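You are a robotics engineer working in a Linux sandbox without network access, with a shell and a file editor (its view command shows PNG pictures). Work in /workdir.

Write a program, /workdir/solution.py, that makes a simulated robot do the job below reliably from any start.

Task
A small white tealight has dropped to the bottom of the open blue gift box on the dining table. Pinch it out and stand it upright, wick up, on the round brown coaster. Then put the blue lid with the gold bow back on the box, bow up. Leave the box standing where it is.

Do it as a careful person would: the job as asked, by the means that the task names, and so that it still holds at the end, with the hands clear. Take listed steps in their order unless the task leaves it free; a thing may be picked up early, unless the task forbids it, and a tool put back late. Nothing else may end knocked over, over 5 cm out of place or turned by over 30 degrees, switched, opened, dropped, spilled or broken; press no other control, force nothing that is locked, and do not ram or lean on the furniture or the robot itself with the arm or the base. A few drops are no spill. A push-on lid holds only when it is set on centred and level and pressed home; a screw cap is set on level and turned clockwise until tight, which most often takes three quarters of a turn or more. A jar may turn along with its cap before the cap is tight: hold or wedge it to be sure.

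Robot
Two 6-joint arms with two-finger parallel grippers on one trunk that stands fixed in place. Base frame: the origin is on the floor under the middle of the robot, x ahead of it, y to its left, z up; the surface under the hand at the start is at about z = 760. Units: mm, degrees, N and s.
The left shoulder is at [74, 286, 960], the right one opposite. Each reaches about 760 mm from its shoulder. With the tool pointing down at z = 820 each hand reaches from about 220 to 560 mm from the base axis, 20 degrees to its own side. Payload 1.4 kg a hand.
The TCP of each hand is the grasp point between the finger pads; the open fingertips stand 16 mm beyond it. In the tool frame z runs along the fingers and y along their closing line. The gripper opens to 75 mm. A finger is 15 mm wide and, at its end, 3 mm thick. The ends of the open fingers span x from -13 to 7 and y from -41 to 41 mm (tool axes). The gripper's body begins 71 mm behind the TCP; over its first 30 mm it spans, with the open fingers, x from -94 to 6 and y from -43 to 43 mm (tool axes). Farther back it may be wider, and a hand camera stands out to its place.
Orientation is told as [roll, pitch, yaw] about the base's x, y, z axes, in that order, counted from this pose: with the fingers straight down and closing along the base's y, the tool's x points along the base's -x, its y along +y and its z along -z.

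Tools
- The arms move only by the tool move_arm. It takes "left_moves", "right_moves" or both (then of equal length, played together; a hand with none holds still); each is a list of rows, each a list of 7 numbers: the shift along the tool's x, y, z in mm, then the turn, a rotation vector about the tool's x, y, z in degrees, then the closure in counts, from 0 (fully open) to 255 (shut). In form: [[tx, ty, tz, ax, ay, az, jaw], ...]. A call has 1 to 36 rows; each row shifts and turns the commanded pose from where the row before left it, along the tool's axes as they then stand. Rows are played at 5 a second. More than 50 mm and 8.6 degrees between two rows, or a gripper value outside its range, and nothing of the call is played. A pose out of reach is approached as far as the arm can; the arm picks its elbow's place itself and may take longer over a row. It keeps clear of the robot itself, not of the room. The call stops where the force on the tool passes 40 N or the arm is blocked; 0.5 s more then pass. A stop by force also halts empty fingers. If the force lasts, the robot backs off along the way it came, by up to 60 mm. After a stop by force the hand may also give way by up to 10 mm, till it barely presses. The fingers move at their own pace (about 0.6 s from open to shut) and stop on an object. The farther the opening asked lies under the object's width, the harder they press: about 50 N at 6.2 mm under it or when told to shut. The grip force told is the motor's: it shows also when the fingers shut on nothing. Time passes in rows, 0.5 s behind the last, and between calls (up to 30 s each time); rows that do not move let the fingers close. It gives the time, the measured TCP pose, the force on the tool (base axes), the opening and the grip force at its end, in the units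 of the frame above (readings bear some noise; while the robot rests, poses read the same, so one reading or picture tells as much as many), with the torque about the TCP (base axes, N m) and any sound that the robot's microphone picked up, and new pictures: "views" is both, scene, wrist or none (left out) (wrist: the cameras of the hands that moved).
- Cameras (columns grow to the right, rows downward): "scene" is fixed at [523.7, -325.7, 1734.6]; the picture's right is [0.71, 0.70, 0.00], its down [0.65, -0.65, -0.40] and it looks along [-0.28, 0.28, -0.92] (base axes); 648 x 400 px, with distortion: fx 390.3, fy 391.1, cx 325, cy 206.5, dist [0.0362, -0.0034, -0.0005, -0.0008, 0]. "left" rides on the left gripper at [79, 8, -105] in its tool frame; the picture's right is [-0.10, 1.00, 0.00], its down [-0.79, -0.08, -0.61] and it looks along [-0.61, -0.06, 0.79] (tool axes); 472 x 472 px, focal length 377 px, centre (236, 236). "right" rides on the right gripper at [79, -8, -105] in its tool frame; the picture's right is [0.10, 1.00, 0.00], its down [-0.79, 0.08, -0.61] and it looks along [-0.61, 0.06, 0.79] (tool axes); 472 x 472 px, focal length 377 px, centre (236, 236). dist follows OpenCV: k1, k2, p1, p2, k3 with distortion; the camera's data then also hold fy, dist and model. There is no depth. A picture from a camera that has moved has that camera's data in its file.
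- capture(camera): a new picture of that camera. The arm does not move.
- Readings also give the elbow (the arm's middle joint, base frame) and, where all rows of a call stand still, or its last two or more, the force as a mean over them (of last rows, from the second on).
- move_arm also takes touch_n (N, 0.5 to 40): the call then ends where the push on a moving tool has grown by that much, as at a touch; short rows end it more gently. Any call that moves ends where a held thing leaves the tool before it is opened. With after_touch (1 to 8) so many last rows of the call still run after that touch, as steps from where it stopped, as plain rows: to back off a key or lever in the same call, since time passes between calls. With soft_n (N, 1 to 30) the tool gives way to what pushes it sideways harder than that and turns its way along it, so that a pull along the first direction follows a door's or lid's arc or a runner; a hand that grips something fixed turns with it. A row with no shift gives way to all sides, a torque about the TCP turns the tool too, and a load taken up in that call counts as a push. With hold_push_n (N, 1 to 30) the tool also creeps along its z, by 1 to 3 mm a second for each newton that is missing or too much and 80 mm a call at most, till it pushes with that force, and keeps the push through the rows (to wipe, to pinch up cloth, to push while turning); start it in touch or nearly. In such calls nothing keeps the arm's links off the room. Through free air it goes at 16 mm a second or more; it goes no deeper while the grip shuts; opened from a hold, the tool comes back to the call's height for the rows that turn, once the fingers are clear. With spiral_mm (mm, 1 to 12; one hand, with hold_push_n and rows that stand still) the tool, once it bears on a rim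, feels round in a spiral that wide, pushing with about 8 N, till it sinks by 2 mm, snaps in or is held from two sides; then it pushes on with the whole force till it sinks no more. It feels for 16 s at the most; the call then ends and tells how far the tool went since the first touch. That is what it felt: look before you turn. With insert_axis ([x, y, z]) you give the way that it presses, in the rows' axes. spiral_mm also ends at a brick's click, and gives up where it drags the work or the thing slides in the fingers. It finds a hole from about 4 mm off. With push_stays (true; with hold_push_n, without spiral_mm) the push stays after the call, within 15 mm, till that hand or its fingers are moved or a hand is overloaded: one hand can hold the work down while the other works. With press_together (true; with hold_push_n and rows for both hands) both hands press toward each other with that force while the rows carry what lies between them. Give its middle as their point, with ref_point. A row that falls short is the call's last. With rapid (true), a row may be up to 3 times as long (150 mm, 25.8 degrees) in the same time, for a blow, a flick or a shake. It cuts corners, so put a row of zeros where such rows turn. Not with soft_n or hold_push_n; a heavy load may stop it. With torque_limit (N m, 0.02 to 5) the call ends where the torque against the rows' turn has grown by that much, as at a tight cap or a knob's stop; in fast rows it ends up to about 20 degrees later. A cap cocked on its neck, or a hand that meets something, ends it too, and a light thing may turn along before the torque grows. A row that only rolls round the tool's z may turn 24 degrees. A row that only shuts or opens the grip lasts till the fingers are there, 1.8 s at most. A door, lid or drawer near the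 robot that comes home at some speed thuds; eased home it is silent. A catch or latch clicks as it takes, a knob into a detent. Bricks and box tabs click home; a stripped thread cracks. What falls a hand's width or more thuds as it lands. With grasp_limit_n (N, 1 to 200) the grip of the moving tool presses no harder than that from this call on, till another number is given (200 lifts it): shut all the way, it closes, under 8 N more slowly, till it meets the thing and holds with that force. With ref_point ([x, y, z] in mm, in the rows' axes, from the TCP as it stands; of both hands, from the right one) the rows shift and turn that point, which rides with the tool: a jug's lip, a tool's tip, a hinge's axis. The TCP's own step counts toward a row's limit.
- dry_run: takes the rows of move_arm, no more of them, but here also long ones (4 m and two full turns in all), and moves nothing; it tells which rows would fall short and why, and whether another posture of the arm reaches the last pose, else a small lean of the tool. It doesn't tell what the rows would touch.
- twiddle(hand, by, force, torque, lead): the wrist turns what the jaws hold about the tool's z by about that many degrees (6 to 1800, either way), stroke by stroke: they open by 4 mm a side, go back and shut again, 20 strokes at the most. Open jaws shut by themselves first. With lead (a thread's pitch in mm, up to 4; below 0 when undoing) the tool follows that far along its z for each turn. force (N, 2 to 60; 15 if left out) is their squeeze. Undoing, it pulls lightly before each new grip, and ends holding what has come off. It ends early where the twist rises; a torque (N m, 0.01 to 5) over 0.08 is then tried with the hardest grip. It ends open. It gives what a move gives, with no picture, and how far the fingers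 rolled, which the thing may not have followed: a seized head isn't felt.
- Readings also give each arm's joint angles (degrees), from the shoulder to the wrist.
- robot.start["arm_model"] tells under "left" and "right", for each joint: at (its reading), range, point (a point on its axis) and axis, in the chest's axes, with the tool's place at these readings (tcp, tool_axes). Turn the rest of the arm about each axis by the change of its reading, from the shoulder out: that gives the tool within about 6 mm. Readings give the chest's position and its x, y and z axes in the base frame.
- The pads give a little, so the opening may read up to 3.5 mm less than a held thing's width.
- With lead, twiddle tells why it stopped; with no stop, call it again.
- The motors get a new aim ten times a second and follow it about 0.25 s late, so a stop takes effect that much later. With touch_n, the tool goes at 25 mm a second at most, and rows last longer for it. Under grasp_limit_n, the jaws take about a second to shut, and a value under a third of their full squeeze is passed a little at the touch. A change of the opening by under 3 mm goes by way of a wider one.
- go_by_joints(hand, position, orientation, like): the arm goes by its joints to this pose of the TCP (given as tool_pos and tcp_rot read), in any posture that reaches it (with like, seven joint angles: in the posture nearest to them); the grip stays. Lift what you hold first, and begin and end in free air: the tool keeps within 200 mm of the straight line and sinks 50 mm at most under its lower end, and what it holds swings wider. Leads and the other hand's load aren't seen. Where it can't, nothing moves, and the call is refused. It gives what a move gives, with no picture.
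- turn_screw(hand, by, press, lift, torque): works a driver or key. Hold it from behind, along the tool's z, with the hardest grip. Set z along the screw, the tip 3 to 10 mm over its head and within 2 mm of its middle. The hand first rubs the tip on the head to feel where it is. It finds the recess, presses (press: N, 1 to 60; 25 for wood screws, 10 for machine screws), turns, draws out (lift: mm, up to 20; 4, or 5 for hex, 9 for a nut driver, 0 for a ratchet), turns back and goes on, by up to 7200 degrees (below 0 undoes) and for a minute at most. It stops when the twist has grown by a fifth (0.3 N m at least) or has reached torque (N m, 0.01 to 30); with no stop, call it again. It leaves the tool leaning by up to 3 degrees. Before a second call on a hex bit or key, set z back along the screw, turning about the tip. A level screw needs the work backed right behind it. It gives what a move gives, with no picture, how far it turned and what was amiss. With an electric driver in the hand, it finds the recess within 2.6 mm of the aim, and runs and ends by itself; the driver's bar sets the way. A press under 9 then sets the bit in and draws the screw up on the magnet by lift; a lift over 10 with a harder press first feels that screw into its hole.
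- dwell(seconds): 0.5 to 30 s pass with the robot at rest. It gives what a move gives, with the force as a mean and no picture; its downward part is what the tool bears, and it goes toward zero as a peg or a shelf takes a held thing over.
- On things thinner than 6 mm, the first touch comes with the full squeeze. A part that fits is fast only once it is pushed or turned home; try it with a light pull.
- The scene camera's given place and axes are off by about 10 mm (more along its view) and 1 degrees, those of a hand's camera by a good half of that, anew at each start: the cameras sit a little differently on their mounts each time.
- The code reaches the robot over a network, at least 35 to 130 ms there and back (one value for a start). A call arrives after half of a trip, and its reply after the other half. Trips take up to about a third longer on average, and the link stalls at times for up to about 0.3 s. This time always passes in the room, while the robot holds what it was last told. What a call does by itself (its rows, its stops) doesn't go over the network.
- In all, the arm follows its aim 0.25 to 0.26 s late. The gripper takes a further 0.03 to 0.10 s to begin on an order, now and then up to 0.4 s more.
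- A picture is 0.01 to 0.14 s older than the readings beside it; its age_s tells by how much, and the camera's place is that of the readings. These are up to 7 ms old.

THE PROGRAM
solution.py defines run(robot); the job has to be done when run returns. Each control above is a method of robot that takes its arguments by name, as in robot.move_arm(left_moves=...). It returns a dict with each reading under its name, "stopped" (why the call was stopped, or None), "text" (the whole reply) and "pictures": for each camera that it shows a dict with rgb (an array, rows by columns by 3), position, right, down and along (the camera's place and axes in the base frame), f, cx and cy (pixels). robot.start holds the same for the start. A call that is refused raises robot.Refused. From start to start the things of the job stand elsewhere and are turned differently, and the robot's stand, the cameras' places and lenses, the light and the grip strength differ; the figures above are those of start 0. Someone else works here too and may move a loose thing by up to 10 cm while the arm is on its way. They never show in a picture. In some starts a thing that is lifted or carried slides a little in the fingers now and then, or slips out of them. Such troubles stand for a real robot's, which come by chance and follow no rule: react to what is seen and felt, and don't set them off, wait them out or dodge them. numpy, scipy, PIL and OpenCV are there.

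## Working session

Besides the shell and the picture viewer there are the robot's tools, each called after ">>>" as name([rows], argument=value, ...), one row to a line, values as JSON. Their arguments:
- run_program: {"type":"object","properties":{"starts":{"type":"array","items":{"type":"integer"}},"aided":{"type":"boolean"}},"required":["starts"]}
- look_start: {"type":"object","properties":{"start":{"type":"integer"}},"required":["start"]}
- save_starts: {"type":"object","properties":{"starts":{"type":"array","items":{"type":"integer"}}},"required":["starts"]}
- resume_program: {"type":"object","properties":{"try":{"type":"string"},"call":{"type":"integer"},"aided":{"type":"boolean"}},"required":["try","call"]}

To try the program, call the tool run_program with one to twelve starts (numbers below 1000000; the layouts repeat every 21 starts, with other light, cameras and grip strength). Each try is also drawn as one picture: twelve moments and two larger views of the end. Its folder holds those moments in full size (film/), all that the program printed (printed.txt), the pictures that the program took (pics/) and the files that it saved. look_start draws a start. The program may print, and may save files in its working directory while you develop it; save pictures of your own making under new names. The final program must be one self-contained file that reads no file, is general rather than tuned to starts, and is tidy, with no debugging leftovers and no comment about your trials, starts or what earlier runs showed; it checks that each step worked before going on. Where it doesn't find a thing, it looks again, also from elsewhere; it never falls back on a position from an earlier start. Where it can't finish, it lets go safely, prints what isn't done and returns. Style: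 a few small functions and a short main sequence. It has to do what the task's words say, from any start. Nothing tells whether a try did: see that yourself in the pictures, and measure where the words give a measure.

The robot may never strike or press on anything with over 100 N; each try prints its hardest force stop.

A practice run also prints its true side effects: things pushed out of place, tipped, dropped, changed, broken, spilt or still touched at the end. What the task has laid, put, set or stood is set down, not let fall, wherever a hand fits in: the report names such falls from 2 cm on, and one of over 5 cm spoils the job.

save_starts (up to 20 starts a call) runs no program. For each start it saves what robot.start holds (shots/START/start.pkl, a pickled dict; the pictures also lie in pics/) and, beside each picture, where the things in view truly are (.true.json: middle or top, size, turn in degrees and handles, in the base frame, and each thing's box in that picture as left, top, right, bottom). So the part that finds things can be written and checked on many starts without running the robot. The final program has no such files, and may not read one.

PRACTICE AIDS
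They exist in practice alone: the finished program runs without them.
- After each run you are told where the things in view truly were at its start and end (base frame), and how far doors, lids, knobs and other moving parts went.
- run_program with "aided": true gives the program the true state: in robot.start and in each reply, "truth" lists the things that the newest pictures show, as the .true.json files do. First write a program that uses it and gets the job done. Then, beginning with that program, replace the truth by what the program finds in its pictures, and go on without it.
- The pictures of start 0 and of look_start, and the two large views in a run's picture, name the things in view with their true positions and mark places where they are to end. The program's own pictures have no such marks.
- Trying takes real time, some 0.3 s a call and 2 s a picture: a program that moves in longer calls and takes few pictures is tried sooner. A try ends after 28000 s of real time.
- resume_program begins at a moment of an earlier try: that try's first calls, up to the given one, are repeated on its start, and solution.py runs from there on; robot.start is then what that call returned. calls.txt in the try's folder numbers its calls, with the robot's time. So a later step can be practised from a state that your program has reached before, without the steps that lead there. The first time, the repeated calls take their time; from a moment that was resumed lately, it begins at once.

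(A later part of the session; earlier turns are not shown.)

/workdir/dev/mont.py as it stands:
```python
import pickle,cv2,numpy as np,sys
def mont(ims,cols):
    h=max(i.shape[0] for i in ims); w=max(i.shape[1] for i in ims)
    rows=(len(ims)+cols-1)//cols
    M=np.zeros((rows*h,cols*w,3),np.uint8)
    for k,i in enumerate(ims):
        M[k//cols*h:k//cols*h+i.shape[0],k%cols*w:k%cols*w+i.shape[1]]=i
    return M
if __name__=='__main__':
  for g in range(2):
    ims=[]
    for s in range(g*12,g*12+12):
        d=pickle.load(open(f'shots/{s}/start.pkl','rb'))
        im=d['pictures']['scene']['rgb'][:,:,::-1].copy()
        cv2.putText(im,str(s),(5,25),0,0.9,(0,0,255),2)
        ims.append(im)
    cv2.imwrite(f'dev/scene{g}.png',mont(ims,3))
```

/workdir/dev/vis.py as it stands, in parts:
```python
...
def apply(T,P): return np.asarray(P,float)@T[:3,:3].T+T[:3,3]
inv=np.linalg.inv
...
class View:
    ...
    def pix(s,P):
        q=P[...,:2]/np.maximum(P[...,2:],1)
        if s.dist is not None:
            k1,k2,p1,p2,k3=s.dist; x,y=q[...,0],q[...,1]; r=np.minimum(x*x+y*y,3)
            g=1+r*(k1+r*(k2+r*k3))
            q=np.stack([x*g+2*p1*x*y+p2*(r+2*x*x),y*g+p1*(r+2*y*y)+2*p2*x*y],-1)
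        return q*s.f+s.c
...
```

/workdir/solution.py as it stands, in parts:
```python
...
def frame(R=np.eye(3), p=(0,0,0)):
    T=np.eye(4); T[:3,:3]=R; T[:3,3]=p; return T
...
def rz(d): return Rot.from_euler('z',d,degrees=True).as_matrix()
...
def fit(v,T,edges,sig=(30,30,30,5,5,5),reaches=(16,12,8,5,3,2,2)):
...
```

View /workdir/dev/w.png

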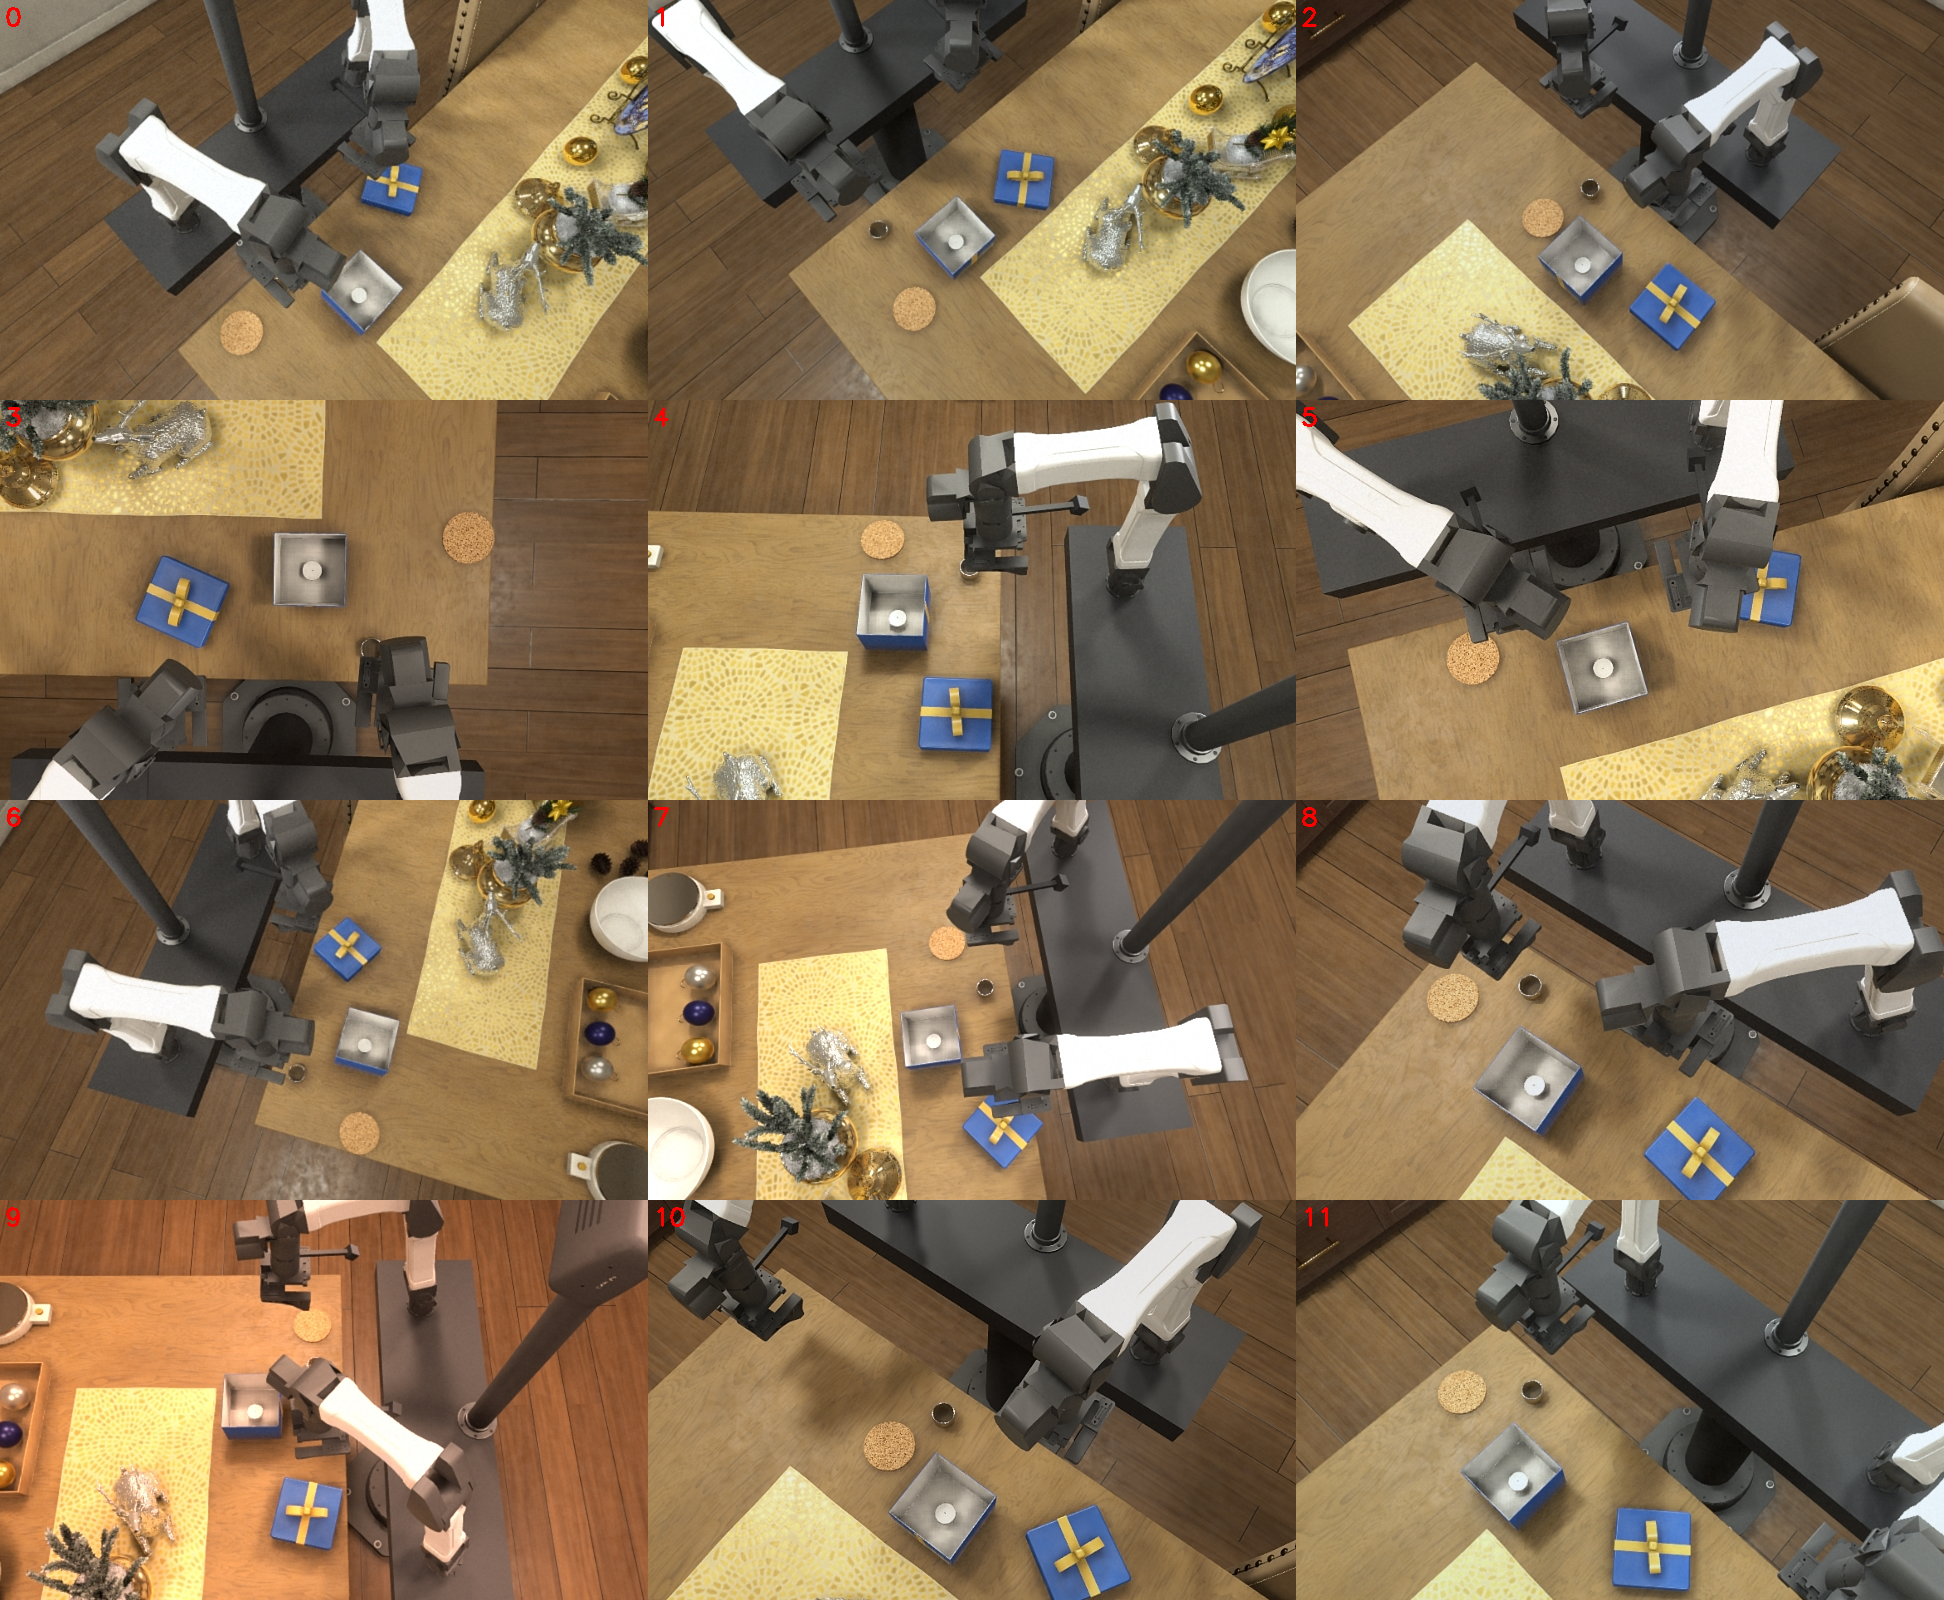

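```bash
cd /workdir; cat > dev/t10.py <<'E'
import sys,pickle,json; sys.path.insert(0,'dev')
from vis import *
np.set_printoptions(precision=2,suppress=True,linewidth=220)
def feat(v,P):
    u=v.pix(apply(inv(v.T),P)); L=np.log(cv2.GaussianBlur(v.rgb,(0,0),.7)+8)
    H,W=L.shape[:2]; ok=(u[:,0]>0)&(u[:,0]<W-1)&(u[:,1]>0)&(u[:,1]<H-1)
    x=L[u[ok,1].round().astype(int),u[ok,0].round().astype(int)]
    return np.c_[x[:,2]-x[:,0],x[:,0]-x[:,1],x[:,1]]
def disc(c,r0,r1,z,n=300):
    g=np.random.default_rng(0); a=g.uniform(0,6.28,n); r=np.sqrt(g.uniform(r0**2,r1**2,n)); return np.c_[c[0]+r*np.cos(a),c[1]+r*np.sin(a),0*a+z]
for s in range(40):
    st=pickle.load(open(f'shots/{s}/start.pkl','rb')); v=View(st['pictures']['scene'])
    T={x['name']:x for x in json.load(open(f'shots/{s%21}/pics/000_scene.true.json'))['things'] if 'centre' in x}
    c=T['coaster']['centre']; wood=np.median(feat(v,disc(c,80,110,760)),0)
    l=feat(v,disc(T['box lid']['centre'],0,55,790)); 
    print(s,'wood',wood,'cork',np.median(feat(v,disc(c,0,25,766)),0)-wood,'box',np.median(feat(v,disc(T['gift box']['centre'],0,40,857)),0)-wood,'blue',np.median(l[l[:,0]>=np.median(l[:,0])],0)-wood,'gold',np.median(l[l[:,0]<np.percentile(l[:,0],20)],0)-wood)
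E
python dev/t10.py
```

```text
0 wood [-0.55  0.18  5.  ] cork [-0.08  0.04  0.19] box [ 0.45 -0.16  0.24] blue [ 1.32 -0.52 -0.31] gold [-0.24 -0.03  0.23]
1 wood [-0.53  0.17  4.95] cork [ 0.    0.01 -0.03] box [ 0.46 -0.16  0.04] blue [ 1.25 -0.47 -0.23] gold [-0.25 -0.02  0.04]
2 wood [-0.48  0.16  4.96] cork [-0.1   0.05  0.2 ] box [ 0.41 -0.15  0.11] blue [ 1.31 -0.52 -0.28] gold [-0.3  -0.02  0.26]
3 wood [-0.59  0.23  4.82] cork [-0.13  0.06  0.19] box [ 0.41 -0.15  0.24] blue [ 1.24 -0.48 -0.14] gold [-0.37 -0.    0.25]
4 wood [-0.58  0.19  5.04] cork [-0.06  0.04  0.19] box [ 0.44 -0.15 -0.08] blue [ 1.21 -0.45 -0.25] gold [-0.25 -0.02  0.08]
5 wood [-0.56  0.2   4.98] cork [-0.1   0.05  0.21] box [ 0.42 -0.15  0.17] blue [ 1.15 -0.43 -0.22] gold [-0.18 -0.03  0.19]
6 wood [-0.61  0.22  4.87] cork [-0.08  0.04  0.23] box [ 0.46 -0.16  0.36] blue [ 1.25 -0.47 -0.12] gold [-0.17 -0.05  0.41]
7 wood [-0.56  0.21  5.11] cork [-0.12  0.05  0.17] box [ 0.39 -0.14  0.1 ] blue [ 1.17 -0.44 -0.22] gold [-0.27 -0.02  0.21]
8 wood [-0.48  0.18  5.02] cork [-0.06  0.    0.21] box [ 0.36 -0.14 -0.01] blue [ 1.22 -0.49 -0.2 ] gold [-0.27 -0.04  0.29]
9 wood [-0.8   0.38  5.08] cork [ 0.07 -0.13  0.24] box [ 0.36 -0.13  0.03] blue [ 1.21 -0.48 -0.11] gold [-0.1  -0.16  0.24]
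10 wood [-0.59  0.21  4.79] cork [-0.09  0.04  0.29] box [ 0.43 -0.16  0.2 ] blue [ 1.31 -0.52 -0.07] gold [-0.29 -0.04  0.41]
11 wood [-0.46  0.14  5.11] cork [-0.06  0.02  0.15] box [ 0.4  -0.14 -0.07] blue [ 1.26 -0.51 -0.28] gold [-0.23 -0.04  0.22]
12 wood [-0.53  0.18  4.99] cork [-0.07  0.04  0.07] box [ 0.4  -0.14 -0.08] blue [ 1.17 -0.44 -0.24] gold [-0.13 -0.03  0.17]
13 wood [-0.64  0.24  4.84] cork [-0.1   0.05  0.1 ] box [ 0.49 -0.17  0.44] blue [ 1.21 -0.45  0.1 ] gold [-0.08 -0.08  0.54]
14 wood [-0.5   0.16  5.15] cork [-0.09  0.03  0.16] box [ 0.42 -0.15  0.15] blue [ 1.29 -0.51 -0.34] gold [-0.3  -0.03  0.19]
15 wood [-0.61  0.22  4.82] cork [-0.09  0.05  0.15] box [ 0.48 -0.17  0.33] blue [ 1.15 -0.42  0.02] gold [-0.2  -0.05  0.43]
16 wood [-0.55  0.2   5.17] cork [-0.11  0.03  0.14] box [ 0.4  -0.14  0.18] blue [ 1.24 -0.49 -0.3 ] gold [-0.39  0.    0.16]
17 wood [-0.6   0.22  5.  ] cork [-0.09  0.04  0.17] box [ 0.44 -0.15  0.03] blue [ 1.26 -0.48 -0.19] gold [-0.3  -0.02  0.28]
18 wood [-0.54  0.19  5.06] cork [-0.13  0.06  0.14] box [ 0.37 -0.13 -0.05] blue [ 1.29 -0.51 -0.35] gold [-0.36 -0.01  0.23]
19 wood [-0.56  0.18  4.96] cork [-0.08  0.05  0.19] box [ 0.46 -0.16  0.17] blue [ 1.29 -0.5  -0.1 ] gold [-0.23 -0.03  0.36]
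20 wood [-0.49  0.16  4.95] cork [-0.08  0.04  0.19] box [ 0.46 -0.16  0.23] blue [ 1.05 -0.38  0.02] gold [-0.03 -0.07  0.4 ]
21 wood [-0.49  0.18  4.86] cork [ 0.38 -0.12 -0.2 ] box [ 0.39 -0.15  0.19] blue [ 0.99 -0.35 -0.06] gold [-0.25 -0.02  0.24]
22 wood [-0.58  0.21  5.03] cork [-0.11  0.05  0.19] box [ 0.39 -0.14 -0.01] blue [ 1.2  -0.45 -0.26] gold [-0.3  -0.01  0.21]
23 wood [-0.62  0.21  5.02] cork [-0.07  0.04  0.21] box [ 0.44 -0.15  0.18] blue [ 1.18 -0.44 -0.15] gold [-0.24 -0.04  0.35]
24 wood [-0.59  0.21  5.14] cork [-0.07  0.03  0.17] box [ 0.42 -0.15 -0.04] blue [ 1.27 -0.49 -0.22] gold [-0.27 -0.05  0.25]
25 wood [-0.61  0.21  4.77] cork [-0.09  0.04  0.34] box [ 0.42 -0.15  0.19] blue [ 1.32 -0.53 -0.01] gold [-0.31 -0.02  0.45]
26 wood [-0.62  0.25  4.98] cork [-0.09  0.03  0.2 ] box [ 0.41 -0.15  0.16] blue [ 0.46 -0.17 -0.37] gold [-0.26 -0.02  0.19]
27 wood [-0.59  0.21  5.04] cork [-0.08  0.04  0.19] box [ 0.41 -0.14 -0.01] blue [ 1.27 -0.51 -0.22] gold [-0.26 -0.03  0.22]
28 wood [-0.62  0.23  4.86] cork [-0.09  0.04  0.06] box [ 0.47 -0.17  0.29] blue [ 1.38 -0.56 -0.08] gold [-0.25 -0.06  0.43]
29 wood [-0.44  0.16  5.26] cork [ 0.02 -0.07  0.18] box [ 0.33 -0.13 -0.02] blue [ 1.2  -0.49 -0.17] gold [-0.2  -0.13  0.28]
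30 wood [-0.48  0.16  4.92] cork [-0.11  0.05  0.18] box [ 0.36 -0.13  0.13] blue [ 1.07 -0.39 -0.28] gold [-0.26 -0.01  0.15]
31 wood [-0.6   0.2   4.97] cork [-0.04  0.03  0.3 ] box [ 0.49 -0.17  0.38] blue [ 1.36 -0.54 -0.06] gold [-0.23 -0.05  0.4 ]
32 wood [-0.5   0.16  4.77] cork [-0.08  0.04  0.18] box [ 0.43 -0.15  0.07] blue [ 1.08 -0.39 -0.14] gold [-0.09 -0.06  0.32]
33 wood [-0.62  0.22  5.01] cork [-0.05  0.03  0.18] box [ 0.44 -0.15 -0.05] blue [ 1.2  -0.45 -0.2 ] gold [-0.08 -0.08  0.28]
34 wood [-0.51  0.15  4.77] cork [-0.11  0.06  0.07] box [ 0.47 -0.17  0.43] blue [ 0.99 -0.35  0.16] gold [-0.21 -0.04  0.47]
35 wood [-0.58  0.22  5.09] cork [-0.06  0.02  0.17] box [ 0.41 -0.15  0.21] blue [ 1.3  -0.52 -0.29] gold [-0.35 -0.02  0.2 ]
36 wood [-0.64  0.24  4.89] cork [-0.05  0.04  0.14] box [ 0.51 -0.18  0.39] blue [ 1.26 -0.47 -0.08] gold [-0.25 -0.05  0.36]
37 wood [-0.55  0.2   5.12] cork [-0.09  0.03  0.17] box [ 0.42 -0.15  0.2 ] blue [ 1.21 -0.47 -0.22] gold [-0.27 -0.03  0.26]
38 wood [-0.64  0.23  4.98] cork [-0.08  0.04  0.16] box [ 0.45 -0.16  0.25] blue [ 1.1 -0.4 -0.2] gold [-0.13 -0.04  0.2 ]
39 wood [-0.49  0.17  5.  ] cork [-0.13  0.06  0.12] box [ 0.39 -0.14  0.2 ] blue [ 1.26 -0.5  -0.36] gold [-0.31 -0.01  0.2 ]
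```

```bash
cd /workdir; python - <<'E'
import sys,glob; sys.path.insert(0,'dev')
from mont import *
ims=[]
for s in (0,1,3,9,12,14,17,20,23,26,30,33):
  for h in ('left','right'):
    im=cv2.imread(f'shots/{s}/pics/000_{h}.png')[::-1,::-1]; im=cv2.resize(im,None,fx=.66,fy=.66,interpolation=cv2.INTER_AREA); cv2.putText(im,f'{s}{h[0]}',(5,25),0,0.8,(0,0,255),2); ims.append(im)
cv2.imwrite('dev/w.png',mont(ims,6))
E
```

```text
(no output)
```

View /workdir/dev/w.png

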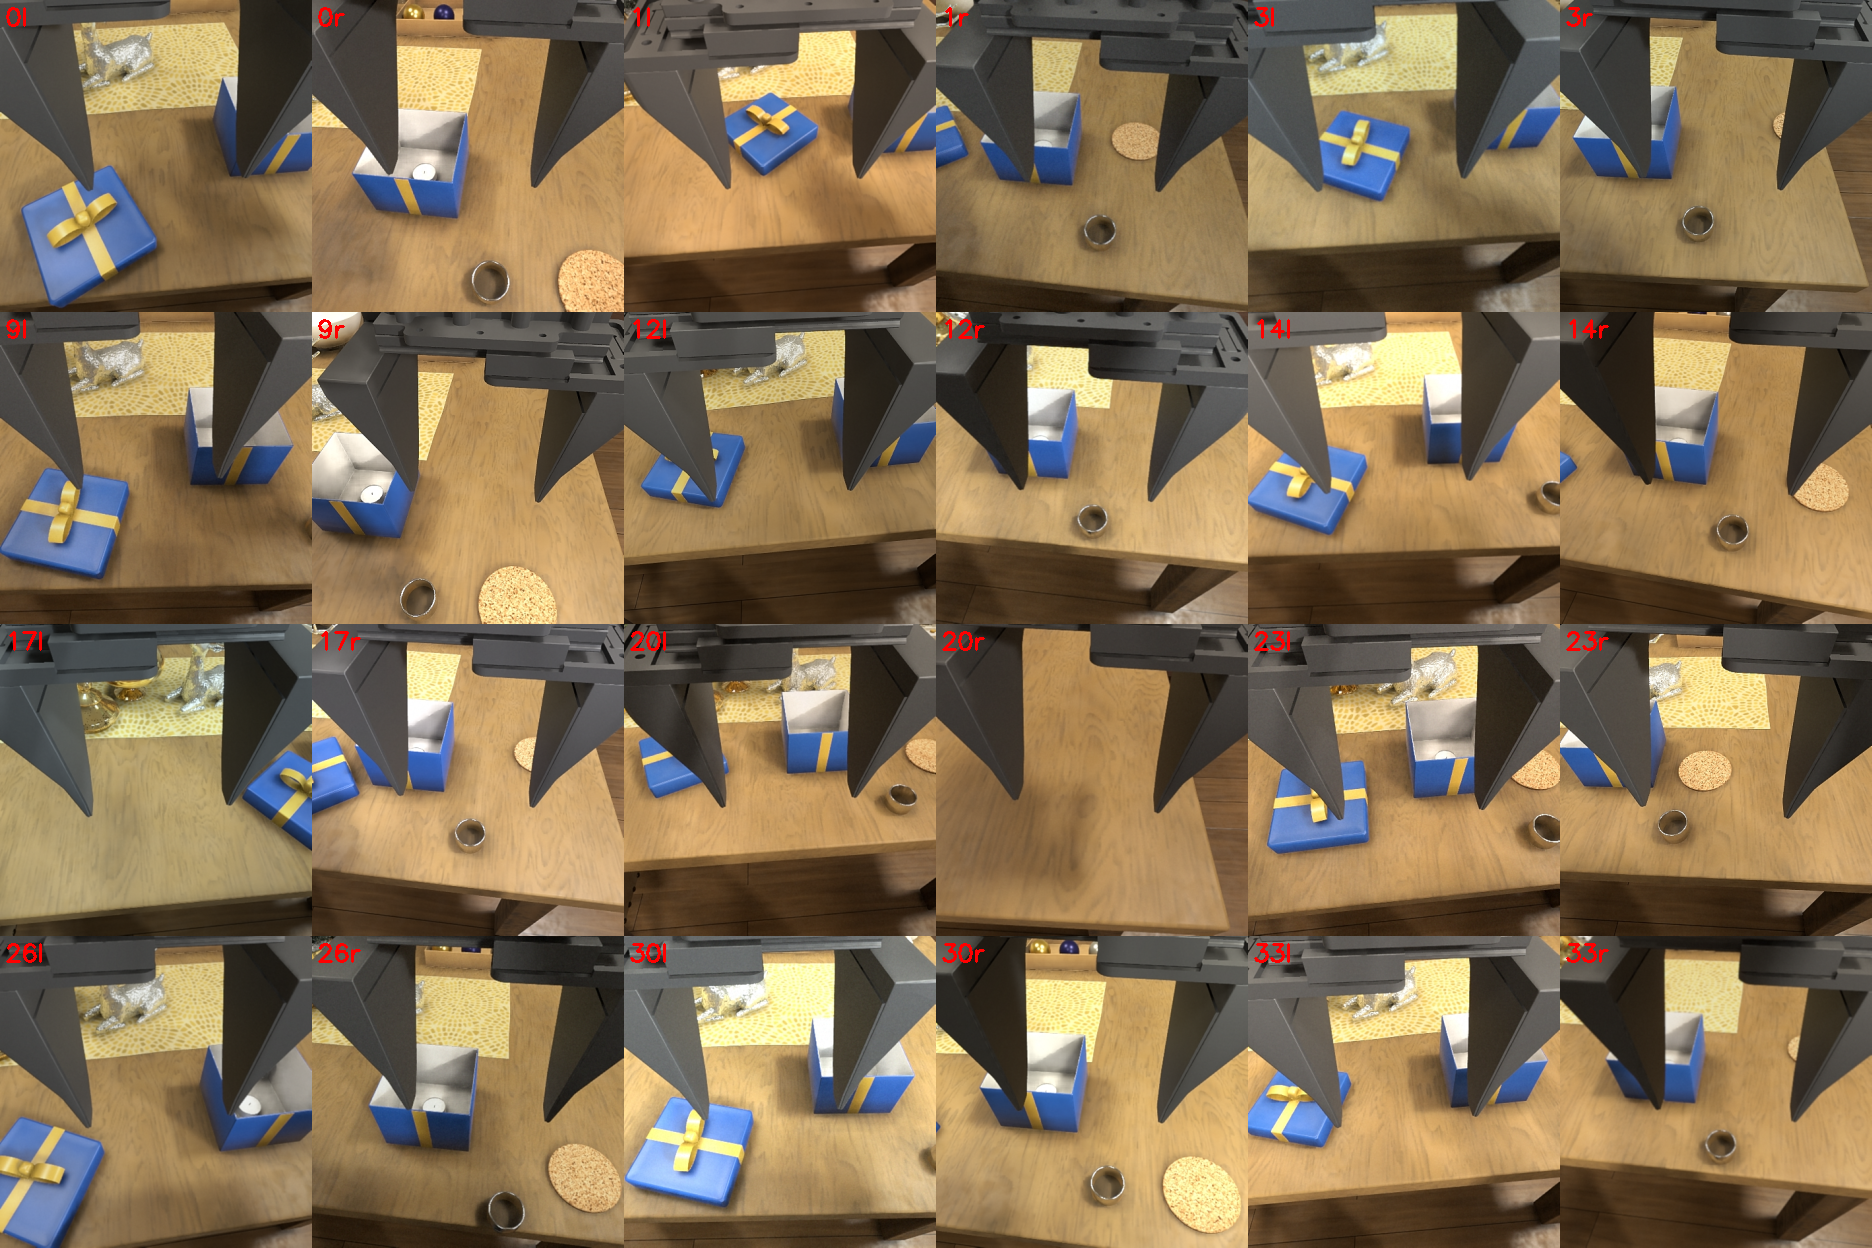

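```bash
cd /workdir; cat > dev/t11.py <<'E'
import sys,pickle; sys.path.insert(0,'/workdir'); sys.path.insert(0,'dev')
from solution import *
from mont import *
ims=[]
def rect(v,c,z,r=40,k=4):
    g=np.arange(-r,r,1/k); X,Y=np.meshgrid(-g,-g,indexing='ij'); u=v.pix(apply(inv(v.T),np.stack([X+c[0],Y+c[1],0*X+z],-1))).astype(np.float32)
    im=cv2.remap(v.rgb[...,::-1].astype(np.uint8),u[...,0],u[...,1],cv2.INTER_CUBIC); 
    for a in np.arange(0,6.28,.5): cv2.circle(im,(int(k*(r+19*np.cos(a))),int(k*(r+19*np.sin(a)))),1,(0,0,255),-1)
    return im
for d in ('007_start4','007_start2','005_start7','005_start8','004_start0'):
    LOG=pickle.load(open(f'runs/{d}/log.pkl','rb')); n=0; last=None
    for l in LOG:
        if len(l)==4:
            rep=l[1]; t=[x for x in rep['truth'] if x['name']=='tealight']; b=[x for x in rep['truth'] if x['name']=='gift box']
            if not t or l[3][2,3]<875 and abs(t[0]['centre'][1]-(b[0]['centre'][1] if b else 1e4))<70: continue
            key=(tuple(t[0]['centre']),round(l[3][2,3]/30))
            if key==last or t[0]['centre'][2]>780: continue
            last=key; v=View(list(rep['pictures'].values())[0]); v.T=l[2]
            if b and abs(t[0]['centre'][1]-b[0]['centre'][1])<70:
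                x=b[0]; Tb=frame(rz(x['yaw']+90),[*x['centre'][:2],760]); T,i=max((fit(v,frame(p=d)@inv(v.T)@Tb,box_edges,reaches=(30,24,16,12,8,5,3,2,2)) for d in [(0,0,0),(12,0,0),(-12,0,0),(0,12,0),(0,-12,0)]),key=lambda x:x[1]['good']); v.T=Tb@inv(T)
            ims.append(rect(v,t[0]['centre'],t[0]['foot_top_z'][1])); n+=1
            if n>=5: break
for s in (3,8,9,12,20,29):
    st=pickle.load(open(f'shots/{s}/start.pkl','rb')); v=View(st['pictures']['scene']); import json
    T={x['name']:x for x in json.load(open(f'shots/{s}/pics/000_scene.true.json'))['things'] if 'centre' in x}
    ims.append(rect(v,T['tealight']['centre'],781,80,2))
cv2.imwrite('dev/w.png',mont(ims,6))
E
python dev/t11.py
```

```text
(no output)
```

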